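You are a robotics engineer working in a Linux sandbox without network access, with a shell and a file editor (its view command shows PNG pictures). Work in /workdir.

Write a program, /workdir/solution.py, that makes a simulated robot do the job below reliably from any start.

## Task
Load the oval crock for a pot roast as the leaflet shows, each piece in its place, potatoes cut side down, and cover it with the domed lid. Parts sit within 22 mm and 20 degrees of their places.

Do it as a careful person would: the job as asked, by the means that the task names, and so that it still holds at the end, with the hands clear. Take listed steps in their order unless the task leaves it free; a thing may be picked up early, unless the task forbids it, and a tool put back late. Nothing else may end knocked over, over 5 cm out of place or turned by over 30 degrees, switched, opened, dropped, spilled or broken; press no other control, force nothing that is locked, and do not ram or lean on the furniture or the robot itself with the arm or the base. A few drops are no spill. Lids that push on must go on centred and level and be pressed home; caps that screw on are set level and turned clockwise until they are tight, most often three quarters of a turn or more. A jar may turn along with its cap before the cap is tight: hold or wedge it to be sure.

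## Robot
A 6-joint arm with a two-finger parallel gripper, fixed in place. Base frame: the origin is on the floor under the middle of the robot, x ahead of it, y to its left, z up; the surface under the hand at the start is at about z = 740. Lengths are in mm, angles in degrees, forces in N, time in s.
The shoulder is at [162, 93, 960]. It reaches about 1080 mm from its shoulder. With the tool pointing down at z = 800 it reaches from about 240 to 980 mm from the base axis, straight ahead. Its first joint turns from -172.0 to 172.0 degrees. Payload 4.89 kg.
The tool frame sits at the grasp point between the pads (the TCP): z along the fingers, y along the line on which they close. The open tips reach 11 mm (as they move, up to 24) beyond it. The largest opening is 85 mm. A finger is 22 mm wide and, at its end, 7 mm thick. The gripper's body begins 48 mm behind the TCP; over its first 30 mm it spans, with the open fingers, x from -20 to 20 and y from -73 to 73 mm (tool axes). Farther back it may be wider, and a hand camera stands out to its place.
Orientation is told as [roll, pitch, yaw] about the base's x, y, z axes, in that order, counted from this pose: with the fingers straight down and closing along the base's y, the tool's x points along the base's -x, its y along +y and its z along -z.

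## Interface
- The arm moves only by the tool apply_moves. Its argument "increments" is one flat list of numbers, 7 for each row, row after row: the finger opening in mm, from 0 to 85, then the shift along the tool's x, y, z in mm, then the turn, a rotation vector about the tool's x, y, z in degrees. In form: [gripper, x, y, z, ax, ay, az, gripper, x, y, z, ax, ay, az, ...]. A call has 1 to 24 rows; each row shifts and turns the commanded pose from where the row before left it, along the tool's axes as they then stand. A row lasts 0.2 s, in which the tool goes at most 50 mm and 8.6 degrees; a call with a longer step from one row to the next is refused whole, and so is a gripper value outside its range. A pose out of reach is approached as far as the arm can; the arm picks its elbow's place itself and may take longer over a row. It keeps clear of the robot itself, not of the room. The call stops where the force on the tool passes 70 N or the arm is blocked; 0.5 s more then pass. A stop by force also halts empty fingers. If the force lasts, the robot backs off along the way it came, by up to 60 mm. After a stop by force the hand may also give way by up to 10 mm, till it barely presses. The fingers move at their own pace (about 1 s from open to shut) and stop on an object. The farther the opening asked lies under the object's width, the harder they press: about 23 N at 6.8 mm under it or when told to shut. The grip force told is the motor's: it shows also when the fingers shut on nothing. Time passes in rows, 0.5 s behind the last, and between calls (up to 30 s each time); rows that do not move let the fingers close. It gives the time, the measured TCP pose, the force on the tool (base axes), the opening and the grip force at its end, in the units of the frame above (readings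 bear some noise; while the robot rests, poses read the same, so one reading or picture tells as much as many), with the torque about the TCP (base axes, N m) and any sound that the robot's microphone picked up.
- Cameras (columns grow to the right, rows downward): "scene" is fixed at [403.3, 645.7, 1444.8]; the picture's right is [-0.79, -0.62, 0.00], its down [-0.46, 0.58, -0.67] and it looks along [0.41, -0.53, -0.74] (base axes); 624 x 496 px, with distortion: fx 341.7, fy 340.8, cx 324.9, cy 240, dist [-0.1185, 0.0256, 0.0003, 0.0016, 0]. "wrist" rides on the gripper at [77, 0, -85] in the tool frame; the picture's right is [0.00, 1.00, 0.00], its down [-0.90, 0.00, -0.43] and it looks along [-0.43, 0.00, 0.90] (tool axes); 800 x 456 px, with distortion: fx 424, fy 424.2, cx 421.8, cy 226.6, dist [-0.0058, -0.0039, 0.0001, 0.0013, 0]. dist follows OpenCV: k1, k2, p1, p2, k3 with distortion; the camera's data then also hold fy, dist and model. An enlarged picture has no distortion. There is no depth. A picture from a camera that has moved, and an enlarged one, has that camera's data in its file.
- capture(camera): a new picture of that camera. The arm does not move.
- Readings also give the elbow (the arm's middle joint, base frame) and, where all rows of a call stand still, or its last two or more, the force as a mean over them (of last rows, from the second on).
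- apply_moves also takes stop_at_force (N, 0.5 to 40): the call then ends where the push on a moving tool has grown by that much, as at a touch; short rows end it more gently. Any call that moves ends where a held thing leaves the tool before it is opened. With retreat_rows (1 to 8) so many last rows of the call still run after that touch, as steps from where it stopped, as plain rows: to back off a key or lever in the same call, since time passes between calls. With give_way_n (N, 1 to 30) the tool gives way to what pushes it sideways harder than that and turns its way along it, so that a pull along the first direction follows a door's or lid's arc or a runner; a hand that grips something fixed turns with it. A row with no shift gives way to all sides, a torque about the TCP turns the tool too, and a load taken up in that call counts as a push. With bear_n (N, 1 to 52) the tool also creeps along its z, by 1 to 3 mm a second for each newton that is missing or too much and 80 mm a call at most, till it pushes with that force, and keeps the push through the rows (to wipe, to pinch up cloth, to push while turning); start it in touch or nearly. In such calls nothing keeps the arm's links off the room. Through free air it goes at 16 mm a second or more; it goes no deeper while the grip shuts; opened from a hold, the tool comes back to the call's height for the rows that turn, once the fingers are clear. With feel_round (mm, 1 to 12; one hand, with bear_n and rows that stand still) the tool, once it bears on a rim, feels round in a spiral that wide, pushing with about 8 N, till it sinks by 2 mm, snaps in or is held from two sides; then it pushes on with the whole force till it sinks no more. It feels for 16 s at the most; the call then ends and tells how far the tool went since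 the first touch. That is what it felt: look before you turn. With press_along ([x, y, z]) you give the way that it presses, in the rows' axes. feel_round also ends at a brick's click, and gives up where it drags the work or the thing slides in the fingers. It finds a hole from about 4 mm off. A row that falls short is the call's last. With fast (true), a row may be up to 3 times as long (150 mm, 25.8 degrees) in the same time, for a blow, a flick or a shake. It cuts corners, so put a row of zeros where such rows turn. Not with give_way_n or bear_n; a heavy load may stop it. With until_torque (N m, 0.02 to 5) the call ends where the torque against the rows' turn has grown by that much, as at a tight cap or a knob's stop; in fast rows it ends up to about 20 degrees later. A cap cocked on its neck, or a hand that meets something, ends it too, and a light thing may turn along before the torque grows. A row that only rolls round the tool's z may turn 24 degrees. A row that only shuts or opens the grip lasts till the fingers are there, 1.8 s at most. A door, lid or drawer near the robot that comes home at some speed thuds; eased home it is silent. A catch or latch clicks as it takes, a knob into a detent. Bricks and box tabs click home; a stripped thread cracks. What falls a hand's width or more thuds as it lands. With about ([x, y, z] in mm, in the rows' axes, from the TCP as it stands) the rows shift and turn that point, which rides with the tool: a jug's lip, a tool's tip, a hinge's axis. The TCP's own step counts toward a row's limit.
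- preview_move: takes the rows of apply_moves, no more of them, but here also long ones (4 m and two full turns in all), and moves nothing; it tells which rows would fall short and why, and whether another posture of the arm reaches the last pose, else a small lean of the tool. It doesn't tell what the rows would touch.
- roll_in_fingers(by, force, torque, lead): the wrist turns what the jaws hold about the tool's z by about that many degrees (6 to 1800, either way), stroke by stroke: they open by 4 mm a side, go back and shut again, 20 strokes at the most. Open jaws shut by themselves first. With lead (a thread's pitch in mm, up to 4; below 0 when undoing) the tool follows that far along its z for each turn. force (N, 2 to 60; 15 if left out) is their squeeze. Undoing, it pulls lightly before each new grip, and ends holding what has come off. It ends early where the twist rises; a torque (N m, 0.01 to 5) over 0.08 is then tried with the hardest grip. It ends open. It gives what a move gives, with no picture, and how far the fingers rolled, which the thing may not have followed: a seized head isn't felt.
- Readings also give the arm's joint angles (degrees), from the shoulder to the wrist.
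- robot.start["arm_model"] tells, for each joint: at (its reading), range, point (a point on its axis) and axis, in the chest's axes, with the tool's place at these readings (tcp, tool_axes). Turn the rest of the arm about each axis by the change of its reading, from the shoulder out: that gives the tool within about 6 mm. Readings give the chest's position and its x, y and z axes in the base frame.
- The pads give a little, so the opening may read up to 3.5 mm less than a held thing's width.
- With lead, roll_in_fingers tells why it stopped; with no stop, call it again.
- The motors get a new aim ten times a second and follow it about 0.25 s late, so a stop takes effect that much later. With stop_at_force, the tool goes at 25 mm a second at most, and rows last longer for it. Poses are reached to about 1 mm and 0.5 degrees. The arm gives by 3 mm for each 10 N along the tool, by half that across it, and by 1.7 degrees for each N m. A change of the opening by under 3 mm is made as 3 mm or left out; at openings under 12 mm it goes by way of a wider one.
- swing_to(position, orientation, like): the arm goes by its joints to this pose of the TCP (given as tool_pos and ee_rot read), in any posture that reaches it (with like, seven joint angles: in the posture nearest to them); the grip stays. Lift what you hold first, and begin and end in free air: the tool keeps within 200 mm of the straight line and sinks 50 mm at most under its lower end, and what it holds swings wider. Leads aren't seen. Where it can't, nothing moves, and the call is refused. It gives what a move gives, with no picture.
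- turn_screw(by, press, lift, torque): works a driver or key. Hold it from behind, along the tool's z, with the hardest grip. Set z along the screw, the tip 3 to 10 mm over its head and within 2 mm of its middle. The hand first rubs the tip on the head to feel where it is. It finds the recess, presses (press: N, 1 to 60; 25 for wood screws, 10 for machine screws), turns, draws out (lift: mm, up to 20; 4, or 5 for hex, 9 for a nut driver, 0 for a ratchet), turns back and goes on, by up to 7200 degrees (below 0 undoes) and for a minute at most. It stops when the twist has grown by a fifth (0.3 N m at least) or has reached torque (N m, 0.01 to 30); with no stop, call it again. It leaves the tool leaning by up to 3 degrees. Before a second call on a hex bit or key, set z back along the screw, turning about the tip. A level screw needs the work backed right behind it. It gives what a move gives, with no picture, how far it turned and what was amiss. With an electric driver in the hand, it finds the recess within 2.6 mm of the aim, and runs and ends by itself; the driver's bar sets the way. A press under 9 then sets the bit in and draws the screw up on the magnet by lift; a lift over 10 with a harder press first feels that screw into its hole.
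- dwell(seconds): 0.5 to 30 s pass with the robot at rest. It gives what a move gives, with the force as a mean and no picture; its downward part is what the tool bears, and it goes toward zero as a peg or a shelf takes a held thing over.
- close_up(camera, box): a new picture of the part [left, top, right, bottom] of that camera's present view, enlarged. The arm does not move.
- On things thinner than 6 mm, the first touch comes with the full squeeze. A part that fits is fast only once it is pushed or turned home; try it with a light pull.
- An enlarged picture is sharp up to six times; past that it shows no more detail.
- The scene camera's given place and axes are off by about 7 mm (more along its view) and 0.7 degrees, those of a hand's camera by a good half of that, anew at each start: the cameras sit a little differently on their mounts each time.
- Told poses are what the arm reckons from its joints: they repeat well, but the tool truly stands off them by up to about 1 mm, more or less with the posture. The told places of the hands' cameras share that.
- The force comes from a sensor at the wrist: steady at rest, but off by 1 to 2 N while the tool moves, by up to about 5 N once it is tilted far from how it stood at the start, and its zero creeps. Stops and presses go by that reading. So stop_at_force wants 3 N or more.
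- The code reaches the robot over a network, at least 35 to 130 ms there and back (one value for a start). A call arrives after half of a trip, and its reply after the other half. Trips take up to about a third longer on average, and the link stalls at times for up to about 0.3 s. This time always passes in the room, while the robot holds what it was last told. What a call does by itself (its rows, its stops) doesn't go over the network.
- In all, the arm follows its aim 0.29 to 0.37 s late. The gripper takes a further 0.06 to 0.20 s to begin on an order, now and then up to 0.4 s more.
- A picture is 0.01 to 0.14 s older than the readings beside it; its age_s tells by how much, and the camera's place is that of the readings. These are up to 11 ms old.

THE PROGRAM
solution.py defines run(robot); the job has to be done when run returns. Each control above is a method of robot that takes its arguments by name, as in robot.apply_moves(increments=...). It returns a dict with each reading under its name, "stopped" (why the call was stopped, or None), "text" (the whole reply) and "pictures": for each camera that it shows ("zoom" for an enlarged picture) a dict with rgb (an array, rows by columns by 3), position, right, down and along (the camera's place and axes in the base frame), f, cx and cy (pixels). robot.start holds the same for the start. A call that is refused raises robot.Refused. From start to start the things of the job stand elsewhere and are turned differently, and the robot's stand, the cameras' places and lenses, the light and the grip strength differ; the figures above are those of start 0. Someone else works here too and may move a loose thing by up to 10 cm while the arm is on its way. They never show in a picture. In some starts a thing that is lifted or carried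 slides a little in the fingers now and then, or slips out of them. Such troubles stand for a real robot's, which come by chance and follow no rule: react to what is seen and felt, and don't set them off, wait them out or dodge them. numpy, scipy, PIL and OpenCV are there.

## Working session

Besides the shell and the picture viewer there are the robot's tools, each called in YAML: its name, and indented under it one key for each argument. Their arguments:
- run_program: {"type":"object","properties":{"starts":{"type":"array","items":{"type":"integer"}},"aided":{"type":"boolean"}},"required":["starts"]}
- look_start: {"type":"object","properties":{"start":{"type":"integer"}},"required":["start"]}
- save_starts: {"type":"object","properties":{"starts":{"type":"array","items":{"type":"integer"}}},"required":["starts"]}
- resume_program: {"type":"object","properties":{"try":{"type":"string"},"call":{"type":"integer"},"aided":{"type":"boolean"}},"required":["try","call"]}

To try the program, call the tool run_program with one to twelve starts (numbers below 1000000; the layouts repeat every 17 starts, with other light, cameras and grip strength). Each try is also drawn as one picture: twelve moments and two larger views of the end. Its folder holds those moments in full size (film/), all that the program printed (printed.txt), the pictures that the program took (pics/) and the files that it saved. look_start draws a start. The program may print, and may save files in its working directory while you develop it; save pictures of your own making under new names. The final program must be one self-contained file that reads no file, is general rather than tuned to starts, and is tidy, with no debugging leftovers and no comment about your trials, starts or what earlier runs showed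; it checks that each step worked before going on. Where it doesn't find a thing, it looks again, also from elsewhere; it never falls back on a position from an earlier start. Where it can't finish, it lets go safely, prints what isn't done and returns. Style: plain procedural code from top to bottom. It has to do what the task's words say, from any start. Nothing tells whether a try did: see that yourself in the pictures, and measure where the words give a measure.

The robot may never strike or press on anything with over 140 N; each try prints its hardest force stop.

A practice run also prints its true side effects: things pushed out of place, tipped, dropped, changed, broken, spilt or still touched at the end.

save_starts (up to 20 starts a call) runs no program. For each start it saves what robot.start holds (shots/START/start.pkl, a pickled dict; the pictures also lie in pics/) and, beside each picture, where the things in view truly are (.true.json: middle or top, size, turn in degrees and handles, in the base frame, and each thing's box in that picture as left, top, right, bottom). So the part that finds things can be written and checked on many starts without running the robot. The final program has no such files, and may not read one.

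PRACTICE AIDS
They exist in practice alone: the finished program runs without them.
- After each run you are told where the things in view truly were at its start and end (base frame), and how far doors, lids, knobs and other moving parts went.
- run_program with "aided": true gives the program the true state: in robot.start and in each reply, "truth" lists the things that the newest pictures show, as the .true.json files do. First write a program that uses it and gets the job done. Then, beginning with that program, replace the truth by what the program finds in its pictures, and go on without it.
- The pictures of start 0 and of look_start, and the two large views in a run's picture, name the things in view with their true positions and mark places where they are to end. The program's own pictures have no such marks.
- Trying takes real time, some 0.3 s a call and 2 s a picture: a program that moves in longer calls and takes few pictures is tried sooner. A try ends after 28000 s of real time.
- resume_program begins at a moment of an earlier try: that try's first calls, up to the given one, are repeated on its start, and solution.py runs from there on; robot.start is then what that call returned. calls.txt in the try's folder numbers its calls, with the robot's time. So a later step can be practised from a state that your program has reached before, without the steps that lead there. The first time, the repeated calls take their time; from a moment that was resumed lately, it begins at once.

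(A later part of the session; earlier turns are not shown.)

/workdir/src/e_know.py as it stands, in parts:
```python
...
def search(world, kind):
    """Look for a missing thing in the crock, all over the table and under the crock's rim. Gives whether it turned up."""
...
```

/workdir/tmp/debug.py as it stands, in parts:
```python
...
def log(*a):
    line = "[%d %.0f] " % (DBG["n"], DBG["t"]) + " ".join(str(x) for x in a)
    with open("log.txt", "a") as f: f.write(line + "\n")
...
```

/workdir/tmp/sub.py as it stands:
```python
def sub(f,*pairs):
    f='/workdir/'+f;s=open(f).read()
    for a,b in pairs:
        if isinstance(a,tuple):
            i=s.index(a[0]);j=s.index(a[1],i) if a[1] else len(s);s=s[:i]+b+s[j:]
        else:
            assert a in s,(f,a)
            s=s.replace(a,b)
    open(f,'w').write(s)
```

run_program:
  starts: [17,18,21,24,20,25]
  aided: true

```text
start 17: the program ran to its end; ended at 831 s after 386 calls; force stops 0; side effects: pr butter broken; picture: runs/028_start17/film.png
truly, at the start (base frame, mm): oval crock middle [777.0, 311.0, 776.0], turned -93.0 degrees; tied roast middle [534.0, 321.0, 779.0], turned -85.0 degrees; domed lid middle [711.0, 714.0, 783.0], turned -84.0 degrees; onion slice middle [859.0, -8.0, 758.0], turned -100.0 degrees; onion slice middle [695.0, 18.0, 758.0], turned -95.0 degrees; onion slice middle [1015.0, -30.0, 748.0], turned -99.0 degrees; potato half middle [629.0, -278.0, 751.0], turned -154.0 degrees; potato half middle [509.0, 130.0, 751.0], turned 77.0 degrees; potato half middle [769.0, -80.0, 761.0], turned 97.0 degrees; potato half middle [535.0, -252.0, 761.0], turned -146.0 degrees; potato half middle [692.0, -207.0, 761.0], turned 17.0 degrees; potato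 half middle [626.0, -68.0, 761.0], turned -89.0 degrees; carrot slice middle [468.0, -107.0, 750.0], turned 24.0 degrees; carrot slice middle [488.0, -188.0, 750.0], turned -67.0 degrees; carrot slice middle [866.0, -213.0, 760.0], turned 173.0 degrees; carrot slice middle [700.0, -64.0, 760.0], turned -91.0 degrees
truly, at the end (base frame, mm): oval crock middle [777.0, 311.0, 776.0], turned -93.0 degrees; tied roast middle [776.0, 311.0, 791.0], turned -93.0 degrees; domed lid middle [777.0, 311.0, 843.0], turned 177.0 degrees; onion slice middle [778.0, 312.0, 754.0], turned -33.0 degrees; onion slice middle [780.0, 373.0, 754.0], turned -71.0 degrees; potato half middle [842.0, 395.0, 757.0], turned -38.0 degrees; potato half middle [723.0, 402.0, 757.0], turned 36.0 degrees; potato half middle [856.0, 307.0, 757.0], turned 127.0 degrees; potato half middle [831.0, 223.0, 757.0], turned -145.0 degrees; potato half middle [697.0, 317.0, 757.0], turned 58.0 degrees; potato half middle [713.0, 229.0, 757.0], turned -38.0 degrees; carrot slice middle [851.0, 262.0, 756.0], turned 108.0 degrees; carrot slice middle [700.0, 362.0, 756.0], turned -46.0 degrees; carrot slice middle [695.0, 272.0, 756.0], turned -142.0 degrees; carrot slice middle [859.0, 353.0, 756.0], turned -27.0 degrees; celery piece middle [770.0, 196.0, 754.0], turned -93.0 degrees
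The crock is loaded and covered.
t=831 cpu=76 calls=386 {'MOVE': 20, 'SEARCH': 1, 'left the tool': 1}

start 18: the program ran to its end; ended at 1006 s after 422 calls; force stops 0; side effects: pr butter broken; picture: runs/028_start18/film.png
truly, at the start (base frame, mm): oval crock middle [830.0, 392.0, 776.0], turned -90.0 degrees; tied roast middle [576.0, 432.0, 779.0], turned -90.0 degrees; domed lid middle [759.0, 787.0, 783.0], turned -84.0 degrees; onion slice middle [909.0, 92.0, 758.0], turned -100.0 degrees; onion slice middle [964.0, -14.0, 755.0], turned 133.0 degrees; onion slice middle [960.0, -117.0, 755.0], turned 19.0 degrees; potato half middle [587.0, 153.0, 760.0], turned 36.0 degrees; potato half middle [595.0, 74.0, 761.0], turned -175.0 degrees; potato half middle [521.0, -80.0, 751.0], turned 77.0 degrees; potato half middle [752.0, -126.0, 761.0], turned 51.0 degrees; potato half middle [661.0, -41.0, 761.0], turned 171.0 degrees; potato half middle [676.0, 32.0, 761.0], turned -89.0 degrees; carrot slice middle [600.0, -194.0, 750.0], turned 163.0 degrees; carrot slice middle [815.0, -80.0, 760.0], turned 120.0 degrees; carrot slice middle [633.0, 302.0, 756.0], turned 58.0 degrees; carrot slice middle [750.0, 36.0, 760.0], turned -91.0 degrees
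truly, at the end (base frame, mm): oval crock middle [830.0, 392.0, 776.0], turned -90.0 degrees; tied roast middle [834.0, 389.0, 791.0], turned -92.0 degrees; domed lid middle [832.0, 391.0, 843.0], turned 177.0 degrees; onion slice middle [835.0, 451.0, 754.0], turned 168.0 degrees; onion slice middle [832.0, 330.0, 754.0], turned 42.0 degrees; potato half middle [774.0, 478.0, 757.0], turned -55.0 degrees; potato half middle [910.0, 387.0, 757.0], turned -151.0 degrees; potato half middle [892.0, 473.0, 757.0], turned 131.0 degrees; potato half middle [750.0, 392.0, 757.0], turned 84.0 degrees; potato half middle [886.0, 303.0, 757.0], turned 148.0 degrees; potato half middle [769.0, 304.0, 757.0], turned -46.0 degrees; carrot slice middle [907.0, 340.0, 756.0], turned -150.0 degrees; carrot slice middle [750.0, 346.0, 756.0], turned -178.0 degrees; carrot slice middle [911.0, 433.0, 756.0], turned 79.0 degrees; carrot slice middle [755.0, 440.0, 756.0], turned -134.0 degrees; celery piece middle [836.0, 502.0, 754.0], turned -92.0 degrees
The crock is loaded and covered.
t=1006 cpu=144 calls=422 {'MOVE': 20, 'SEARCH': 1, 'left the tool': 1}

start 21: the program ran to its end; ended at 757 s after 328 calls; force stops 0; side effects: none; picture: runs/028_start21/film.png
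truly, at the start (base frame, mm): oval crock middle [742.0, 359.0, 776.0], turned -91.0 degrees; tied roast middle [488.0, 333.0, 779.0], turned -96.0 degrees; domed lid middle [639.0, 736.0, 783.0], turned -88.0 degrees; onion slice middle [809.0, 42.0, 758.0], turned -100.0 degrees; onion slice middle [753.0, -252.0, 748.0], turned 51.0 degrees; onion slice middle [981.0, -218.0, 748.0], turned -55.0 degrees; potato half middle [481.0, 10.0, 761.0], turned 95.0 degrees; potato half middle [582.0, 66.0, 761.0], turned -85.0 degrees; potato half middle [650.0, -258.0, 751.0], turned -59.0 degrees; potato half middle [715.0, -99.0, 761.0], turned -160.0 degrees; potato half middle [488.0, 195.0, 761.0], turned 124.0 degrees; potato half middle [576.0, -18.0, 761.0], turned -89.0 degrees; carrot slice middle [987.0, 52.0, 750.0], turned -32.0 degrees; carrot slice middle [475.0, -196.0, 760.0], turned 105.0 degrees; carrot slice middle [583.0, -234.0, 750.0], turned -175.0 degrees; carrot slice middle [650.0, -14.0, 760.0], turned -91.0 degrees
truly, at the end (base frame, mm): oval crock middle [742.0, 359.0, 776.0], turned -91.0 degrees; tied roast middle [742.0, 356.0, 791.0], turned -90.0 degrees; domed lid middle [744.0, 360.0, 843.0], turned 179.0 degrees; onion slice middle [743.0, 298.0, 754.0], turned -80.0 degrees; onion slice middle [743.0, 420.0, 754.0], turned -12.0 degrees; potato half middle [684.0, 447.0, 757.0], turned 71.0 degrees; potato half middle [801.0, 445.0, 757.0], turned -43.0 degrees; potato half middle [662.0, 360.0, 757.0], turned -8.0 degrees; potato half middle [821.0, 357.0, 757.0], turned -123.0 degrees; potato half middle [800.0, 273.0, 757.0], turned 75.0 degrees; potato half middle [681.0, 272.0, 757.0], turned -35.0 degrees; carrot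 slice middle [665.0, 404.0, 756.0], turned 92.0 degrees; carrot slice middle [819.0, 312.0, 756.0], turned 164.0 degrees; carrot slice middle [822.0, 404.0, 756.0], turned -60.0 degrees; carrot slice middle [662.0, 316.0, 756.0], turned -95.0 degrees; celery piece middle [741.0, 242.0, 754.0], turned 89.0 degrees
The crock is loaded and covered.
t=757 cpu=74 calls=328 {'MOVE': 21, 'pick False': 1, 'LOST': 1}

start 24: the program ran to its end; ended at 855 s after 353 calls; force stops 0; side effects: none; picture: runs/028_start24/film.png
truly, at the start (base frame, mm): oval crock middle [888.0, 305.0, 776.0], turned -87.0 degrees; tied roast middle [619.0, 272.0, 779.0], turned -86.0 degrees; domed lid middle [813.0, 706.0, 783.0], turned -89.0 degrees; onion slice middle [959.0, -8.0, 758.0], turned -100.0 degrees; onion slice middle [947.0, -119.0, 758.0], turned -166.0 degrees; onion slice middle [1084.0, -215.0, 748.0], turned -41.0 degrees; potato half middle [574.0, 79.0, 751.0], turned -42.0 degrees; potato half middle [571.0, -208.0, 751.0], turned 89.0 degrees; potato half middle [598.0, -55.0, 758.0], turned 122.0 degrees; potato half middle [574.0, -274.0, 751.0], turned 94.0 degrees; potato half middle [691.0, -2.0, 761.0], turned -21.0 degrees; potato half middle [726.0, -68.0, 761.0], turned -89.0 degrees; carrot slice middle [980.0, -210.0, 760.0], turned -63.0 degrees; carrot slice middle [881.0, -285.0, 750.0], turned 119.0 degrees; carrot slice middle [664.0, 89.0, 750.0], turned 134.0 degrees; carrot slice middle [800.0, -64.0, 760.0], turned -91.0 degrees
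truly, at the end (base frame, mm): oval crock middle [888.0, 305.0, 776.0], turned -87.0 degrees; tied roast middle [890.0, 303.0, 791.0], turned -88.0 degrees; domed lid middle [888.0, 307.0, 843.0], turned -178.0 degrees; onion slice middle [892.0, 245.0, 754.0], turned -74.0 degrees; onion slice middle [890.0, 308.0, 754.0], turned -88.0 degrees; onion slice middle [888.0, 368.0, 754.0], turned 19.0 degrees; potato half middle [941.0, 393.0, 757.0], turned -5.0 degrees; potato half middle [949.0, 221.0, 757.0], turned 88.0 degrees; potato half middle [968.0, 309.0, 757.0], turned -113.0 degrees; potato half middle [825.0, 390.0, 757.0], turned 103.0 degrees; potato half middle [833.0, 216.0, 757.0], turned 32.0 degrees; potato half middle [807.0, 302.0, 757.0], turned -64.0 degrees; carrot slice middle [963.0, 355.0, 756.0], turned -48.0 degrees; carrot slice middle [967.0, 263.0, 756.0], turned -160.0 degrees; carrot slice middle [806.0, 348.0, 756.0], turned 90.0 degrees; carrot slice middle [811.0, 256.0, 756.0], turned -28.0 degrees
The crock is loaded and covered.
t=855 cpu=65 calls=353 {'MOVE': 21, 'staging': 1}

start 20: the program ran to its end; ended at 806 s after 335 calls; force stops 0; side effects: none; picture: runs/028_start20/film.png
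truly, at the start (base frame, mm): oval crock middle [847.0, 363.0, 776.0], turned -91.0 degrees; tied roast middle [594.0, 360.0, 779.0], turned -89.0 degrees; domed lid middle [726.0, 761.0, 783.0], turned -94.0 degrees; onion slice middle [909.0, 42.0, 758.0], turned -100.0 degrees; onion slice middle [929.0, -50.0, 758.0], turned -173.0 degrees; onion slice middle [849.0, -74.0, 758.0], turned 156.0 degrees; potato half middle [531.0, 143.0, 751.0], turned 107.0 degrees; potato half middle [665.0, -144.0, 761.0], turned 5.0 degrees; potato half middle [656.0, 164.0, 751.0], turned -85.0 degrees; potato half middle [551.0, -98.0, 758.0], turned 47.0 degrees; potato half middle [808.0, 86.0, 761.0], turned -71.0 degrees; potato half middle [676.0, -18.0, 761.0], turned -89.0 degrees; carrot slice middle [520.0, 40.0, 750.0], turned -150.0 degrees; carrot slice middle [1013.0, 55.0, 750.0], turned 48.0 degrees; carrot slice middle [648.0, -238.0, 750.0], turned 94.0 degrees; carrot slice middle [750.0, -14.0, 760.0], turned -91.0 degrees
truly, at the end (base frame, mm): oval crock middle [847.0, 363.0, 776.0], turned -91.0 degrees; tied roast middle [848.0, 361.0, 791.0], turned -92.0 degrees; domed lid middle [846.0, 363.0, 843.0], turned 178.0 degrees; potato half middle [906.0, 446.0, 757.0], turned 133.0 degrees; potato half middle [788.0, 277.0, 757.0], turned 64.0 degrees; potato half middle [905.0, 276.0, 757.0], turned -125.0 degrees; potato half middle [927.0, 361.0, 757.0], turned 180.0 degrees; potato half middle [766.0, 364.0, 757.0], turned -79.0 degrees; potato half middle [789.0, 449.0, 757.0], turned -109.0 degrees; carrot slice middle [768.0, 409.0, 756.0], turned 173.0 degrees; carrot slice middle [925.0, 316.0, 756.0], turned 69.0 degrees; carrot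 slice middle [928.0, 409.0, 756.0], turned -104.0 degrees; carrot slice middle [766.0, 317.0, 756.0], turned -97.0 degrees; celery piece middle [849.0, 476.0, 754.0], turned 90.0 degrees; celery piece middle [847.0, 247.0, 754.0], turned 89.0 degrees; butter pat middle [846.0, 316.0, 828.0], turned -91.0 degrees
The crock is loaded and covered.
t=806 cpu=57 calls=335 {'MOVE': 20}

start 25: the program ran to its end; ended at 711 s after 316 calls; force stops 0; side effects: pr butter broken; picture: runs/028_start25/film.png
truly, at the start (base frame, mm): oval crock middle [591.0, 5.0, 776.0], turned -89.0 degrees; tied roast middle [335.0, -8.0, 779.0], turned -87.0 degrees; domed lid middle [511.0, 391.0, 783.0], turned -91.0 degrees; onion slice middle [659.0, -308.0, 758.0], turned -100.0 degrees; onion slice middle [859.0, -384.0, 748.0], turned 100.0 degrees; onion slice middle [666.0, -545.0, 758.0], turned 94.0 degrees; potato half middle [493.0, -303.0, 761.0], turned -89.0 degrees; potato half middle [298.0, -432.0, 758.0], turned -41.0 degrees; potato half middle [390.0, -212.0, 751.0], turned -10.0 degrees; potato half middle [584.0, -304.0, 761.0], turned 155.0 degrees; potato half middle [292.0, -181.0, 751.0], turned -68.0 degrees; potato half middle [426.0, -368.0, 761.0], turned -89.0 degrees; carrot slice middle [282.0, -360.0, 750.0], turned 83.0 degrees; carrot slice middle [314.0, -580.0, 750.0], turned 27.0 degrees; carrot slice middle [740.0, -311.0, 750.0], turned -153.0 degrees; carrot slice middle [500.0, -364.0, 760.0], turned -91.0 degrees
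truly, at the end (base frame, mm): oval crock middle [591.0, 5.0, 776.0], turned -89.0 degrees; tied roast middle [592.0, 5.0, 791.0], turned -91.0 degrees; domed lid middle [591.0, 8.0, 843.0], turned -179.0 degrees; onion slice middle [596.0, 67.0, 754.0], turned 124.0 degrees; potato half middle [511.0, 5.0, 757.0], turned -52.0 degrees; potato half middle [532.0, 92.0, 757.0], turned -22.0 degrees; potato half middle [649.0, 95.0, 757.0], turned 82.0 degrees; potato half middle [672.0, 8.0, 757.0], turned -179.0 degrees; potato half middle [535.0, -82.0, 757.0], turned 43.0 degrees; potato half middle [653.0, -78.0, 757.0], turned -64.0 degrees; carrot slice middle [670.0, 54.0, 756.0], turned -128.0 degrees; carrot slice middle [513.0, 53.0, 756.0], turned 123.0 degrees; carrot slice middle [514.0, -41.0, 756.0], turned -139.0 degrees; carrot slice middle [671.0, -38.0, 756.0], turned -19.0 degrees; celery piece middle [590.0, 122.0, 754.0], turned -89.0 degrees; celery piece middle [594.0, -110.0, 754.0], turned -89.0 degrees
The crock is loaded and covered.
t=710 cpu=76 calls=316 {'MOVE': 20, 'left the tool': 3}
```

```bash
cd /workdir; for s in 17 18 25 21 24 20; do echo == $s; grep -n -A9 "MOVE butter" runs/028_start$s/log.txt | cut -c1-230 | grep -v "set_down"; done
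```

```text
== 17
145:[335 735] MOVE butter[ 699.2 -139.8  756.9] y7 t0 q0.99 -> [774.3 268.8 820. ] cost 0.1 [0. 0. 0.] [  0.   0. 270.]  
146-[338 743]   aim pic 83 (array([ 0.9,  0.6, -0. ]), 0) q1.00 
147-[345 753]    stop: stopped in row 2: the held thing left the tool; the commanded pose is now the measured one [ 699.7 -139.3  775.7] F [0.1 0.  1.1]
148-[349 759]   grip butter 28.4>28.8(0.1) 27.4>28.0(0.0) 26.4>25.9(0.1) 25.4>25.3(0.0) 24.4>24.3(1.5) [ 699.7 -139.3  775.8   -0.1   -0.1    7.8]
149-[350 760]   pick True gap 24.3 F [-0.2 -0.2 -0.6]
151-[353 768]    stop: touch [774.  268.1 842.6] F [ 0.2 -0.1  2.2]
152-[357 774]   inspected pic 84 butter[774.9 267.2 819.6] y-1 t6 q0.98  crock q0.97 err[0.  1.  0.2] ty-93
153:[357 774] MOVE butter[ 602.6 -128.4  757. ] y38 t0 q0.99 -> [778.2 358.2 820.1] cost 0.1 [  0.   0. 270.] [  0.   0. 270.]  
154-[359 780]   aim pic 85 (array([ 0.5, -0.6, -0. ]), 0) q1.00 
155-[364 787]   grip butter 28.4>28.5(0.1) 27.4>27.5(0.7) [ 603.7 -129.4  775.6    0.4    0.1  -51.2]
156-[365 788]   pick True gap 28.0 F [ 0.1  0.  -0.2]
158-[368 798]    stop: touch [779.1 358.2 842.3] F [0.2 0.3 2.3]
159-[372 803]   inspected pic 86 butter[779.9 359.8 819.1] y86 t6 q1.00  crock q0.97 err[0.2 1.1 0.2] ty-93
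160-[372 803] MOVE lid[710.5 715.2 783.5] y6 t0 q0.96 -> [777.2 312.1 843.5] cost 1.4 [  0.  -15.   67.5] [  0.  -15.  247.5]  
161-[374 809]   aim pic 87 (array([-0.2, -1.1,  0. ]), 0) q0.79 err[-0.7  0.2  0.5] ty-84.0 tt0 sz
162-[378 816]   grip lid 37.5>41.6(17.6) 34.3>41.6(29.2) [709.1 709.7 828.1   0.1 -15.   73.7]
== 18
145:[362 882] MOVE butter[751.3 -40.1 757. ] y8 t0 q0.95 -> [835.2 345.7 820.8] cost 0.1 [0. 0. 0.] [  0.   0. 270.]  
146-[365 891]   aim pic 86 (array([ 0.3,  0.3, -0. ]), 0) q1.00 
147-[372 901]    stop: stopped in row 2: the held thing left the tool; the commanded pose is now the measured one [751.5 -39.6 775.4] F [-0.1 -0.4  0.2]
148-[380 912]   grip butter 28.4>28.7(0.0) 27.4>28.1(0.1) 26.4>26.7(0.0) 25.4>26.1(0.1) 24.4>24.8(0.1) 23.4>24.1(0.1) 22.4>23.1(0.7) [751.5 -39.6 775.4   0.2  -0.3   7.3]
149-[381 913]   pick True gap 23.1 F [ 0.2 -0.7 -1. ]
151-[384 921]    stop: touch [835.3 346.3 843.3] F [ 0.5 -0.7  1.8]
152-[389 931]   inspected pic 87 butter[834.5 346.7 820.7] y-0 t6 q0.78  crock q0.89 err[ 2.6 -2.5  0.1] ty
153:[389 931] MOVE butter[ 668.1 -190.4  747. ] y72 t0 q0.98 -> [836.7 435.9 820.9] cost 0.3 [  0.   0. 180.] [  0.   0. 270.]  
154-[392 942]   aim pic 88 (array([-0.5, -1.3, -0. ]), -1) q1.00 
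155-[397 950]   grip butter 28.4>28.7(0.1) 27.4>28.1(1.1) [ 667.6 -192.3  765.5   -0.2   -0.1 -108.9]
156-[398 952]   pick True gap 28.1 F [-0.3 -0.4 -0.7]
158-[402 962]    stop: touch [837.5 436.9 842.8] F [ 0.  -0.4  2. ]
159-[407 972]   inspected pic 89 butter[837.  437.7 820.4] y179 t6 q0.99  crock q0.88 err[ 2.6 -2.3  0.1] ty
160-[407 972] MOVE lid[760.6 787.2 783.5] y7 t0 q0.94 -> [832.6 389.7 843.5] cost 3.4 [  0.  -40.   52.5] [  0.  -40.  232.5]  
161-[409 979]   aim pic 90 (array([-0.6,  0.6,  0. ]), 0) q0.73 err[1.  0.8 0.5] ty-84.0 tt0 sz
162-[413 986]   grip lid 37.5>41.9(16.8) 34.3>41.9(33.1) [754.3 779.3 828.   -0.5 -39.8  59.7]
== 25
147:[265 613] MOVE butter[ 500.6 -438.3  756.9] y7 t0 q0.98 -> [592.   52.8 818.1] cost 0.1 [  0.   0. 270.] [  0.   0. 270.]  
148-[267 619]   aim pic 52 (array([ 0. , -0.5, -0. ]), 0) q1.00 
149-[272 627]   grip butter 28.4>28.1(0.1) 27.4>27.6(1.3) [ 501.  -438.3  775.5    0.     0.2  -82.8]
150-[273 628]   pick True gap 27.6 F [-0.7 -0.5 -0.6]
152-[276 637]    stop: touch [591.9  53.  842.8] F [-1.4 -0.9  1.7]
153-[280 642]   inspected pic 53 butter[592.5  54.8 817.5] y90 t6 q0.97  crock q0.98 err[0.4 1.4 0.2] ty-89
154:[280 642] MOVE butter[ 337.9 -522.5  756.9] y82 t0 q0.99 -> [591.9 -37.9 818.2] cost 0.1 [  0.   0. 180.] [  0.   0. 270.]  
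155-[282 649]   aim pic 54 (array([-0.3, -0.5, -0. ]), -1) q0.99 
156-[289 660]    stop: stopped in row 2: the held thing left the tool; the commanded pose is now the measured one [ 337.6 -523.4  775.4] F [-0.6 -0.2  0.8]
157-[295 668]   grip butter 28.4>28.8(0.2) 27.4>28.1(0.3) 26.4>26.8(0.1) 25.4>25.9(0.1) 24.4>24.8(0.1) 23.4>24.0(1.1) [ 337.6 -523.5  775.5   -0.1   -0.3  -99.2]
158-[296 670]   pick True gap 24.0 F [-0.6 -0.9  0. ]
160-[299 678]    stop: touch [592.4 -37.4 843.3] F [-1.  -0.7  1.1]
161-[303 684]   inspected pic 55 butter[592.3 -38.  817.7] y-179 t6 q0.90  crock q0.98 err[0.2 1.6 0.2] ty-89
162-[303 684] MOVE lid[510.9 392.9 783.5] y-1 t0 q1.00 -> [591.2   6.6 843.5] cost 0.1 [ 0.   0.  67.5] [  0.    0.  247.5]  
163-[305 690]   aim pic 56 (array([-0.3, -1.7,  0. ]), 0) q0.94 err[-0.4  0.2  0.5] ty-91.0 tt0 sz
== 21
146:[284 672] MOVE butter[ 810.7 -154.9  756.9] y23 t0 q0.98 -> [743.  310.4 825.4] cost 0.2 [  0.   0. 270.] [  0.   0. 270.]  
147-[286 678]   aim pic 52 (array([ 0.1, -0.5, -0. ]), 1) q1.00 
148-[291 686]   grip butter 28.4>28.0(0.2) 27.4>27.6(1.2) [ 810.3 -155.7  775.8    0.2   -0.4  -65.9]
149-[292 687]   pick True gap 27.6 F [-0.2  0.  -0.1]
151-[299 701]   inspected pic 53 butter[742.8 308.7 824.8] y91 t6 q1.00  crock q0.97 err[1.1 0.1 0.2] ty-91
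152:[299 701] MOVE butter[650.8 -90.2 756.9] y97 t0 q0.98 -> [742.8 400.7 825.4] cost 0.1 [  0.   0. 270.] [  0.   0. 270.]  
153-[301 707]   aim pic 54 (array([ 0.5,  0.3, -0. ]), 0) q0.99 
154-[306 714]   grip butter 28.4>28.3(0.1) 27.4>27.6(1.5) [650.8 -89.3 774.6   0.   -0.3   7.3]
155-[307 716]   pick True gap 27.6 F [-0.2  0.1 -0.1]
157-[310 725]    stop: touch [743.6 401.9 843.1] F [-0.7  0.3  1.5]
158-[314 730]   inspected pic 55 butter[743.6 401.3 824.9] y89 t6 q0.99  crock q0.97 err[1.2 0.  0.2] ty-91
159-[314 730] MOVE lid[639.8 735.8 783.5] y-178 t0 q0.99 -> [743.2 359.  843.5] cost 1.0 [  0.  -10.  277.5] [  0.  -10.  277.5]  
160-[316 736]   aim pic 56 (array([ 0.2, -0.6,  0. ]), 0) q0.80 err[ 1.1 -0.8  0.5] ty-88.0 tt0 sz
161-[320 743]   grip lid 37.5>41.3(17.9) 34.3>41.3(23.4) [640.  732.9 827.4   0.1 -10.1  99.9]
== 24
146:[305 748] MOVE butter[ 804.3 -295.9  747. ] y-17 t0 q0.99 -> [892.5 259.5 825.4] cost 0.1 [0. 0. 0.] [  0.   0. 270.]  
147-[308 757]   aim pic 52 (array([ 0.7, -1.2, -0. ]), -2) q0.99 
148-[313 764]   grip butter 28.4>28.5(0.1) 27.4>27.6(0.4) [ 805.  -297.9  765.9    0.    -0.1  -19.6]
149-[314 766]   pick True gap 27.6 F [ 0.  -0.5  0.1]
151-[322 785]   inspected pic 53 butter[891.5 259.1 825.1] y2 t9 q0.99  crock q0.98 err[0.3 0.9 0.2] ty-87
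152:[322 785] MOVE butter[ 800.4 -139.6  756.9] y7 t0 q0.98 -> [888.1 349.4 825.5] cost 0.1 [0. 0. 0.] [  0.   0. 270.]  
153-[325 794]   aim pic 54 (array([ 0.9, -1.3, -0. ]), 0) q1.00 
154-[330 801]   grip butter 28.4>27.9(0.0) 27.4>27.6(0.6) [ 801.5 -141.7  774.8   -0.5    0.1    7.3]
155-[331 803]   pick True gap 27.6 F [ 0.4 -0.5 -0.6]
157-[334 812]    stop: touch [887.8 347.5 843.6] F [ 0.5 -0.1  2.1]
158-[339 822]   inspected pic 55 butter[887.2 348.4 825.2] y3 t6 q1.00  crock q0.98 err[0.3 0.7 0.2] ty-87
159-[339 822] MOVE lid[812.6 708.  783.5] y2 t0 q0.98 -> [888.3 305.7 843.5] cost 3.0 [  0. -35.  60.] [  0. -35. 240.]  
160-[341 829]   aim pic 56 (array([ 1.9, -1.1,  0. ]), 0) q0.76 err[1.5 0.9 0.5] ty-89.0 tt0 sz
161-[344 835]   grip lid 37.5>41.7(18.4) [810.3 699.6 828.    0.  -34.6  62. ]
== 20
140:[287 699] MOVE butter[750.1 -90.  756.9] y8 t0 q0.98 -> [847.2 315.3 825.4] cost 0.1 [0. 0. 0.] [  0.   0. 270.]  
141-[290 707]   aim pic 48 (array([ 0.7,  0.3, -0. ]), 0) q1.00 
142-[295 715]   grip butter 28.4>28.4(0.0) 27.4>27.7(1.1) [751.5 -89.6 775.8   0.2  -0.1   7.2]
143-[296 716]   pick True gap 27.7 F [ 0.  -0.6 -0.4]
145-[304 735]   inspected pic 49 butter[846.5 316.4 825.2] y-1 t6 q1.00  crock q0.97 err[ 0.5 -0.7  0.2] ty
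146:[304 735] MOVE butter[614.9  36.3 757. ] y55 t0 q0.98 -> [849.2 405.6 825.5] cost 0.1 [  0.   0. 270.] [  0.   0. 270.]  
147-[307 745]   aim pic 50 (array([ 0.4, -0.3, -0. ]), 0) q1.00 
148-[312 752]   grip butter 28.4>28.7(0.1) 27.4>28.1(0.9) [615.4  35.7 775.6   0.1   0.4 -35.1]
149-[313 754]   pick True gap 28.1 F [-0.1  0.  -0.5]
151-[321 773]   inspected pic 51 butter[849.3 405.9 825.1] y89 t6 q1.00  crock q0.96 err[ 0.7 -0.5  0.2] ty
152-[321 773] MOVE lid[726.9 760.9 783.5] y-3 t0 q0.99 -> [847.7 362.5 843.5] cost 2.2 [  0. -25.  60.] [  0. -25. 240.]  
153-[323 780]   aim pic 52 (array([ 0.1, -0.3,  0. ]), 0) q0.78 err[ 1.  -0.4  0.5] ty-94.0 tt0 sz
154-[326 786]   grip lid 37.5>41.6(18.4) [723.6 755.5 828.5  -0.1 -24.6  57. ]
155-[327 787]   pick True gap 41.6 F [ 2.   0.  -7.7]
```

```bash
cd /workdir; grep -n -A16 "^def grip" src_v1/f_job.py; for f in runs/02[3-8]_*/log.txt; do grep -H "grip butter\|grip upended butter" $f | sed 's/runs.//; s/.log.txt//; s/grip butter//' | cut -c1-150 | sed 's/\[ *[0-9.]* .*\]$//; s/ \[ *[0-9]*\.[0-9].*//' ; done; ls tmp/*.py
```

```text
83:def grip(world, kind, width):
84-    """Close on a piece step by step, until the squeeze just holds it.
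85-
86-    Butter needs finer steps than the fingers can make at once, so they open a little in between.
87-    """
88-    for under in np.arange(-.4, 7) if kind == "butter" else (2.5, 5.7, 8.9):
89-        if kind == "butter" and under > 0:
90-            set_fingers(world, width + 4)
91-        set_fingers(world, width - under)
92-        if world["squeeze"] > GRIPS[kind][5]:
93-            return
94-
95-
96-def pick(world, piece, plan):
97-    """Grip the piece as planned and lift it. Gives whether it is in the hand."""
98-    pose, approach = plan["pose"], HOVER * unit(piece["axes"][:, 2] + UP)
99-    world["opening"] = min(plan["width"] + plan["spare"], 85.0)
023_start10:
023_start10:
023_start11:
023_start11:
023_start13:
023_start13:
023_start13:
023_start15:
023_start15:
023_start16:
023_start16:
023_start8:
023_start8:
023_start9:
023_start9:
024_start0:
024_start0:
024_start1:
024_start1:
024_start13:
024_start13:
024_start16:
024_start16:
024_start4:
024_start8:
024_start8:
028_start17:
028_start17:
028_start18:[380 912]    28.4>28.7(0.0) 27.4>28.1(0.1) 26.4>26.7(0.0) 25.4>26.1(0.1) 24.4>24.8(0.1) 23.4>24.1(0.1) 22.4>23.1(0.7)
028_start18:
028_start20:
028_start20:
028_start21:
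028_start21:
028_start24:
028_start24:
028_start25:
028_start25:[295 668]    28.4>28.8(0.2) 27.4>28.1(0.3) 26.4>26.8(0.1) 25.4>25.9(0.1) 24.4>24.8(0.1) 23.4>24.0(1.1)
tmp/base0.py
tmp/build.py
tmp/cam.py
tmp/crop.py
tmp/debug.py
tmp/e1.py
tmp/lib.py
tmp/mont.py
tmp/odd.py
tmp/show.py
tmp/slide.py
tmp/stray.py
tmp/sub.py
tmp/t1.py
tmp/t10.py
tmp/t11.py
tmp/t12.py
tmp/t13.py
tmp/t14.py
tmp/t15.py
tmp/t16.py
tmp/t17.py
tmp/t18.py
tmp/t19.py
tmp/t2.py
tmp/t3.py
tmp/t4.py
tmp/t5.py
tmp/t6.py
tmp/t7.py
tmp/t8.py
tmp/t9.py
tmp/tail.py
tmp/x.py
```

```bash
cd /workdir; python3 - <<'E'
import glob,re
for f in sorted(glob.glob('runs/02[3-8]_*/log.txt')):
    L=[l for l in open(f) if re.search('grip (upended )?butter',l)]
    print(f[5:-8],' | '.join(' '.join(re.findall(r'[\d.]+>[\d.]+\([\d.]+\)',l)) for l in L))
E
for r in 020_start2 021_start2 022_start2; do echo == $r; head -c 2500 runs/$r/printed.txt; done; cat tmp/e1.py | head -40
```

```text
023_start10 28.4>28.8(0.0) 27.4>27.9(1.2) | 28.4>28.8(0.1) 27.4>27.5(1.0)
023_start11 28.4>28.8(0.1) 27.4>28.1(1.4) | 28.4>28.3(0.1) 27.4>27.6(1.3)
023_start13 28.4>28.8(0.1) 27.4>28.1(0.4) | 28.4>28.8(0.1) 27.4>28.1(0.4) | 28.4>28.3(0.0) 27.4>28.1(1.3)
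023_start15 28.4>28.5(0.1) 27.4>28.2(0.6) | 28.4>28.5(0.1) 27.4>28.2(1.0)
023_start16 28.4>28.3(0.0) 27.4>28.0(0.8) | 28.4>28.7(0.0) 27.4>28.0(0.1) 26.4>25.9(0.0) 25.4>25.5(1.8)
023_start7 
023_start8 28.4>28.3(0.0) 27.4>28.1(1.0) | 28.4>28.1(0.0) 27.4>27.6(0.8)
023_start9 28.4>28.8(0.1) 27.4>27.9(0.5) | 28.4>28.5(0.0) 27.4>27.9(0.6)
024_start0 28.4>28.1(0.0) 27.4>27.7(1.2) | 28.4>28.9(0.1) 27.4>28.1(0.4)
024_start1 28.4>28.5(0.1) 27.4>27.7(1.1) | 28.4>28.5(0.1) 27.4>28.1(0.6)
024_start13 28.4>28.8(0.0) 27.4>28.1(0.1) 26.4>26.8(0.0) 25.4>26.4(0.6) | 28.4>28.8(0.1) 27.4>27.6(0.8)
024_start16 28.4>28.7(0.1) 27.4>28.0(0.4) | 28.4>28.0(0.1) 27.4>27.6(1.7)
024_start4 28.4>28.3(0.0) 27.4>28.1(0.5)
024_start8 28.4>28.8(0.0) 27.4>28.1(0.1) 26.4>26.9(0.1) 25.4>25.7(0.1) 24.4>25.2(0.9) | 28.4>28.3(0.0) 27.4>28.1(0.5)
027_start0 
027_start1 
027_start16 
027_start4 
027_start7 
027_start8 
028_start17 28.4>28.8(0.1) 27.4>28.0(0.0) 26.4>25.9(0.1) 25.4>25.3(0.0) 24.4>24.3(1.5) | 28.4>28.5(0.1) 27.4>27.5(0.7)
028_start18 28.4>28.7(0.0) 27.4>28.1(0.1) 26.4>26.7(0.0) 25.4>26.1(0.1) 24.4>24.8(0.1) 23.4>24.1(0.1) 22.4>23.1(0.7) | 28.4>28.7(0.1) 27.4>28.1(1.1)
028_start20 28.4>28.4(0.0) 27.4>27.7(1.1) | 28.4>28.7(0.1) 27.4>28.1(0.9)
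028_start21 28.4>28.0(0.2) 27.4>27.6(1.2) | 28.4>28.3(0.1) 27.4>27.6(1.5)
028_start24 28.4>28.5(0.1) 27.4>27.6(0.4) | 28.4>27.9(0.0) 27.4>27.6(0.6)
028_start25 28.4>28.1(0.1) 27.4>27.6(1.3) | 28.4>28.8(0.2) 27.4>28.1(0.3) 26.4>26.8(0.1) 25.4>25.9(0.1) 24.4>24.8(0.1) 23.4>24.0(1.1)
== 020_start2
10 0 27.6>27.6(0.6) 26.8>27.1(2.3) 26.0>27.1(3.2) 25.2>26.8(6.5) 26.8>27.6(1.0) 26.0>26.8(6.7) 27.6>27.6(0.9) 26.8>27.1(2.2) 26.0>27.1(3.4) 25.2>26.8(5.8)
-10 0 26.8>27.6(1.1) 26.0>26.8(6.4) 27.6>27.6(1.0) 26.8>27.1(2.5) 26.0>27.1(3.6) 25.2>26.8(6.3) 26.8>26.8(0.1)!
5 0 23.6>24.0(0.7) 22.8>31.6(0.0)! 21.2>21.6(1.8) 20.4>21.1(3.2) 19.6>20.8(7.4) 21.2>21.6(1.0) 20.4>24.4(0.9)!
0 4 19.6>19.9(2.2) 18.8>19.6(3.0) 18.0>19.6(7.1) 19.6>20.4(0.8) 18.8>19.6(1.6)! 19.6>19.9(0.9) 18.8>19.6(2.6) 18.0>20.4(1.0)!
0 0 18.0>18.4(1.2) 17.2>18.0(1.9) 16.4>17.2(1.7)! 17.2>17.2(1.0) 16.4>16.8(2.9) 15.6>16.8(3.4) 14.8>16.3(6.8) 16.4>16.8(2.4) 15.6>16.8(3.2) 14.8>16.3(6.6)
== 021_start2
== 022_start2
{'base': '454454554432449654444433!2376!31', 'p25': '55455454!9939554465!4!21135!393!', 'r7': '6565646754!3!6554453543!!!!', 'high': '4434!6522!555444464434!5555!', 'off': '4444!45314565445454!!23654531'} [np.float64(27.0), np.float64(22.0), np.float64(18.0), np.float64(18.0), np.float64(17.0), np.float64(16.0), np.float64(15.0), np.float64(15.0), np.float64(15.0), np.float64(15.0), np.float64(15.0), np.float64(27.0), np.float64(24.0), np.float64(21.0), np.float64(20.0), np.float64(18.0), np.float64(17.0), np.float64(16.0), np.float64(16.0), np.float64(15.0), np.float64(15.0), np.float64(14.0)]
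from sub import sub
sub('src/a_head.py',
('''TUMBLES = {"upturned potato": ("potato", 180), "upturned celery": ("celery", 180),
''','''TUMBLES = {"upturned potato": ("potato", 180), "upended potato": ("potato", 90), "upturned celery": ("celery", 180),
'''),
('''           "upturned celery": 180, "rolled''','''           "upended potato": 360, "upturned celery": 180, "rolled'''),
('''    "leaflet": np.array([[x, .55 * z, z] for x in (-215, 215) for z in (0, 130)]),
''','''    "leaflet": np.array([[x, .55 * z, z] for x in (-215, 215) for z in (0, 130)]),
    "upturned potato": lathe([(19.3, 11.5)]),
'''),
('''    "upturned potato": [(-1.5, -1, .3), (.6, 0, 0)],
''','''    "upturned potato": [(-1.5, -1, .3)],
    "upended potato": [(.6, 0, 0), (-.6, 0, 0)],
'''))
sub('src/b_see.py',
('''    if thing["kind"] in COLOURS and view.get("crock"):
        seen &= ~hidden(view["crock"], points, eye)
''','''    if thing["kind"] in COLOURS:
        seen &= ~hidden(view["world"]["crock"], points, eye)
'''),
(('def support(','# How far a fit'),'''def support(thing, view):
    """How many outline points the view shows, and the share of them that lie on an edge.

    Where one piece meets another, no edge need show.
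    """
    points, normals, shift, strength = edge_points(thing, view, 5)
    slack = 1.5 + np.linalg.norm(thing["centre"] - view["position"]) / 400
    shares = strength / (1 + (shift / slack) ** 4)
    if thing["kind"] in COLOURS and len(points):
        neighbours = np.zeros(view["free"].shape, np.uint8)
        for other in view["world"]["things"]:
            if other["kind"] in COLOURS and 14 < np.linalg.norm(other["centre"] - thing["centre"]) < 70:
                cover(view, neighbours, points_of(other), 1)
        shares = np.maximum(shares, .6 * sample(neighbours, project(view, points + 3 * normals)[None])[0])
    return len(points), float(shares.sum() / max(len(points), 1))


'''),
('''    "upturned celery": ((-.8''','''    "upended potato": ((.2, .62), (-.1, .62), 0, 9, 26),
    "upturned celery": ((-.8'''),
```

```bash
cd /workdir
cat > solution.py <<'E'
def run(robot):
    def f(o, n=2):
        r = robot.apply_moves(increments=[o,0,0,0,0,0,0]*n)
        return r["finger_gap"]
    def seq(L): return " ".join("%.1f>%.1f" % (o, f(o)) for o in L)
    for k in range(3): print("A", seq([85,44,28.4,32,27.4,32,26.4]))
    for k in range(3): print("B", seq([0,44,28.4,32,27.4,32,26.4]))
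    out=[]
    for i in range(31):
        f(33); o=29-.1*i; out.append("%.1f>%.1f"%(o,f(o)))
    print("C"," ".join(out))
    out=[]
    for i in range(24):
        f(31+.37*i); out.append("%.1f"%f(27.4))
    print("D"," ".join(out))
    out=[]
    for i in range(24):
        f(40+1.93*i); out.append("%.1f"%f(27.4))
    print("E"," ".join(out))
    out=[]
    for i in range(20):
        f(33); f(35); out.append("%.1f"%f(27.4))
    print("F"," ".join(out))
    f(40)
    print("G", seq([39,38,37,36,35,34,33,32,31,30,29,28,27,26]))
    f(40)
    print("H", seq([38,36,34,32,30,28,26]))
    print(robot.apply_moves(increments=[33,0,0,0,0,0,0]*2)["text"])
E
sed -n 364,374p runs/028_start18/calls.txt | cut -c1-200
```

```text
364 890.6 s apply_moves
365 890.6 s capture
366 891.6 s apply_moves
367 893.9 s apply_moves
368 895.5 s apply_moves
369 896.6 s apply_moves
370 897.9 s apply_moves
371 899.1 s apply_moves
372 900.9 s apply_moves
373 902.2 s apply_moves
374 903.5 s apply_moves
```

run_program:
  starts: [18]
  aided: true

```text
start 18: the program ran to its end; ended at 401 s after 284 calls; force stops 0; side effects: none; picture: runs/029_start18/film.png
truly, at the start (base frame, mm): oval crock middle [830.0, 392.0, 776.0], turned -90.0 degrees; tied roast middle [576.0, 432.0, 779.0], turned -90.0 degrees; domed lid middle [759.0, 787.0, 783.0], turned -84.0 degrees; onion slice middle [909.0, 92.0, 758.0], turned -100.0 degrees; onion slice middle [964.0, -14.0, 755.0], turned 133.0 degrees; onion slice middle [960.0, -117.0, 755.0], turned 19.0 degrees; potato half middle [587.0, 153.0, 760.0], turned 36.0 degrees; potato half middle [595.0, 74.0, 761.0], turned -175.0 degrees; potato half middle [521.0, -80.0, 751.0], turned 77.0 degrees; potato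 half middle [752.0, -126.0, 761.0], turned 51.0 degrees; potato half middle [661.0, -41.0, 761.0], turned 171.0 degrees; potato half middle [676.0, 32.0, 761.0], turned -89.0 degrees; carrot slice middle [600.0, -194.0, 750.0], turned 163.0 degrees; carrot slice middle [815.0, -80.0, 760.0], turned 120.0 degrees; carrot slice middle [633.0, 302.0, 756.0], turned 58.0 degrees; carrot slice middle [750.0, 36.0, 760.0], turned -91.0 degrees
truly, at the end (base frame, mm): oval crock middle [830.0, 392.0, 776.0], turned -90.0 degrees; tied roast middle [576.0, 432.0, 779.0], turned -90.0 degrees; domed lid middle [759.0, 787.0, 783.0], turned -84.0 degrees; onion slice middle [909.0, 92.0, 758.0], turned -100.0 degrees; onion slice middle [964.0, -14.0, 755.0], turned 133.0 degrees; onion slice middle [960.0, -117.0, 755.0], turned 19.0 degrees; potato half middle [587.0, 153.0, 760.0], turned 36.0 degrees; potato half middle [595.0, 74.0, 761.0], turned -175.0 degrees; potato half middle [521.0, -80.0, 751.0], turned 77.0 degrees; potato half middle [752.0, -126.0, 761.0], turned 51.0 degrees; potato half middle [661.0, -41.0, 761.0], turned 171.0 degrees; potato half middle [676.0, 32.0, 761.0], turned -89.0 degrees; carrot slice middle [600.0, -194.0, 750.0], turned 163.0 degrees; carrot slice middle [815.0, -80.0, 760.0], turned 120.0 degrees; carrot slice middle [633.0, 302.0, 756.0], turned 58.0 degrees; carrot slice middle [750.0, 36.0, 760.0], turned -91.0 degrees
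A 85.0>85.1 44.0>44.6 28.4>28.4 32.0>32.3 27.4>27.1 32.0>32.3 26.4>26.4
A 85.0>85.1 44.0>44.9 28.4>28.4 32.0>31.7 27.4>27.7 32.0>31.7 26.4>26.4
A 85.0>85.1 44.0>44.6 28.4>28.4 32.0>32.3 27.4>27.7 32.0>32.3 26.4>26.4
B 0.0>0.0 44.0>44.6 28.4>28.4 32.0>32.3 27.4>27.1 32.0>32.3 26.4>26.4
B 0.0>0.0 44.0>43.9 28.4>28.1 32.0>32.0 27.4>27.1 32.0>32.0 26.4>26.1
B 0.0>0.0 44.0>44.6 28.4>28.4 32.0>32.3 27.4>27.1 32.0>32.3 26.4>26.4
C 29.0>29.0 28.9>29.0 28.8>28.4 28.7>28.4 28.6>28.4 28.5>28.4 28.4>28.4 28.3>28.4 28.2>28.4 28.1>28.4 28.0>28.4 27.9>28.4 27.8>27.1 27.7>27.1 27.6>27.1 27.5>27.1 27.4>27.1 27.3>27.1 27.2>27.1 27.1>27.1 27.0>27.1 26.9>27.1 26.8>26.4 26.7>26.4 26.6>26.4 26.5>26.4 26.4>26.4 26.3>26.4 26.2>26.4 26.1>26.4 26.0>26.4
D 27.1 27.1 27.1 27.1 27.1 27.1 27.1 27.1 27.1 27.1 27.1 27.1 27.1 27.1 27.1 27.1 27.1 27.1 27.1 27.1 27.1 27.1 27.1 27.1
E 27.1 27.1 27.1 27.1 27.1 27.1 27.1 27.1 27.1 27.1 27.1 27.1 27.1 27.1 27.1 27.1 28.1 27.1 27.1 27.7 28.1 26.7 27.1 27.1
F 27.1 27.1 27.1 27.1 27.1 27.1 27.1 27.1 27.1 27.1 27.1 27.1 27.1 27.1 27.1 27.1 27.1 27.1 27.1 27.1
G 39.0>40.3 38.0>37.3 37.0>37.3 36.0>37.3 35.0>34.3 34.0>34.3 33.0>34.3 32.0>31.4 31.0>31.4 30.0>31.4 29.0>28.4 28.0>28.4 27.0>28.4 26.0>25.1
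H 38.0>37.3 36.0>37.3 34.0>34.3 32.0>31.4 30.0>31.4 28.0>28.4 26.0>25.1
time: 401.3
tool_pos: [325.7, 377.3, 1035.6]
ee_rot: [0.0, 0.0, 0.0]
wrist_force: [0.3, 0.0, -0.2]
mean force: [0.13, -0.02, -0.09]
ft_torque: [-0.02, 0.05, 0.0]
finger_gap: 33.3
gripper_force: 0.2
joint angles: [38.0, -4.8, 0.0, 110.5, 105.7, 90.0, 37.9]
elbow: [28.2, -16.0, 1383.1]
joints allow a turn about the tool's z of: [130.0, -210.0]
chest position: [-0.0, 0.0, 960.1]
chest axes: [[1.0, 0.0, 0.0], [0.0, 1.0, 0.0], [0.0, 0.0, 1.0]]
```

```bash
cd /workdir
cat > solution.py <<'E'
import numpy as np
def run(robot):
    def f(o, n=2):
        r = robot.apply_moves(increments=[o,0,0,0,0,0,0]*n)
        return r["finger_gap"], r["gripper_force"], r["stopped"]
    rng=np.random.default_rng(1)
    out=[]
    for k in range(40):
        f(rng.uniform(70,85)); f(44); s=""
        for o in np.arange(28,22,-.4):
            if o<28: f(32)
            g,F,st=f(o); s+="!"*bool(st)
            if F>.8: break
        g2,F2,st=f(o,12)
        out.append("%.1f>%.1f(%.1f,%.1f)%s"%(o,g,F,F2,s+"!"*bool(st)))
    print(" ".join(out))
    out=[]
    for k in range(6):
        f(33); g,F,st=f(g2-1.7); out.append("%.1f>%.1f(%.1f)%s"%(g2-1.7,g,F,"!"*bool(st)))
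    print(" ".join(out))
E
```

```text
(no output)
```

resume_program:
  try: "028_start18"
  call: 367
  aided: true

```text
start 18: the program ran to its end; ended at 1409 s after 300 calls; force stops 0; side effects: pr butter broken; picture: runs/030_start18/film.png
truly, at the start (base frame, mm): oval crock middle [830.0, 392.0, 776.0], turned -90.0 degrees; tied roast middle [576.0, 432.0, 779.0], turned -90.0 degrees; domed lid middle [759.0, 787.0, 783.0], turned -84.0 degrees; onion slice middle [909.0, 92.0, 758.0], turned -100.0 degrees; onion slice middle [964.0, -14.0, 755.0], turned 133.0 degrees; onion slice middle [960.0, -117.0, 755.0], turned 19.0 degrees; potato half middle [587.0, 153.0, 760.0], turned 36.0 degrees; potato half middle [595.0, 74.0, 761.0], turned -175.0 degrees; potato half middle [521.0, -80.0, 751.0], turned 77.0 degrees; potato half middle [752.0, -126.0, 761.0], turned 51.0 degrees; potato half middle [661.0, -41.0, 761.0], turned 171.0 degrees; potato half middle [676.0, 32.0, 761.0], turned -89.0 degrees; carrot slice middle [600.0, -194.0, 750.0], turned 163.0 degrees; carrot slice middle [815.0, -80.0, 760.0], turned 120.0 degrees; carrot slice middle [633.0, 302.0, 756.0], turned 58.0 degrees; carrot slice middle [750.0, 36.0, 760.0], turned -91.0 degrees
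truly, at the end (base frame, mm): oval crock middle [830.0, 392.0, 776.0], turned -90.0 degrees; butter pat middle [750.0, -40.0, 757.0], turned -83.0 degrees; butter pat middle [667.0, -190.0, 747.0], turned -19.0 degrees; vegetable board middle [755.0, -3.0, 745.0], turned -90.0 degrees; tea light middle [650.0, -267.0, 748.0], turned -90.0 degrees; china lid middle [830.0, -343.0, 757.0], turned -90.0 degrees; gravy warmer stand middle [710.0, -352.0, 772.0], turned -90.0 degrees; gravy crock middle [585.0, -362.0, 768.0], turned -90.0 degrees
26.8>27.7(1.4,1.2) 27.6>28.1(1.0,0.8) 27.6>27.7(0.9,1.0) 27.2>28.1(1.2,0.8) 27.2>27.7(1.5,0.8) 26.8>27.1(1.4,1.4) 26.8>27.1(2.3,2.0) 27.2>27.7(2.0,1.5) 26.4>27.1(3.2,2.2) 28.0>28.1(1.2,1.0) 27.2>27.7(1.2,1.4) 27.6>28.1(1.1,1.2) 27.2>27.7(0.9,1.1) 27.2>27.7(1.6,1.0) 27.6>27.7(0.9,1.2) 27.2>27.7(1.1,1.1) 27.2>28.1(0.9,0.3) 27.2>27.1(1.6,1.2) 26.8>27.1(2.0,1.6) 27.6>27.7(1.1,1.2) 27.6>27.7(0.9,1.0) 27.2>27.7(1.4,0.9) 27.6>28.1(1.5,1.4) 27.2>27.7(1.8,1.1) 27.2>28.1(1.4,0.7) 27.6>28.1(1.3,1.0) 27.6>27.7(1.4,1.5) 27.2>27.7(1.3,1.6) 27.6>28.1(1.2,1.1) 27.2>27.1(1.2,1.8) 28.0>28.1(1.0,0.9) 28.0>28.1(1.4,1.0) 27.2>27.7(1.0,1.4) 27.2>27.7(1.5,1.2) 27.2>27.7(1.6,1.3) 28.0>28.1(1.2,1.2) 28.0>28.1(0.9,1.1) 27.6>27.7(1.1,0.9) 27.6>27.7(1.0,1.0) 27.2>27.7(1.0,1.2)
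26.0>25.7(0.0)! 26.0>25.7(0.0) 26.0>25.7(0.0) 26.0>25.7(0.1) 26.0>25.7(0.1) 26.0>25.7(0.2)
```

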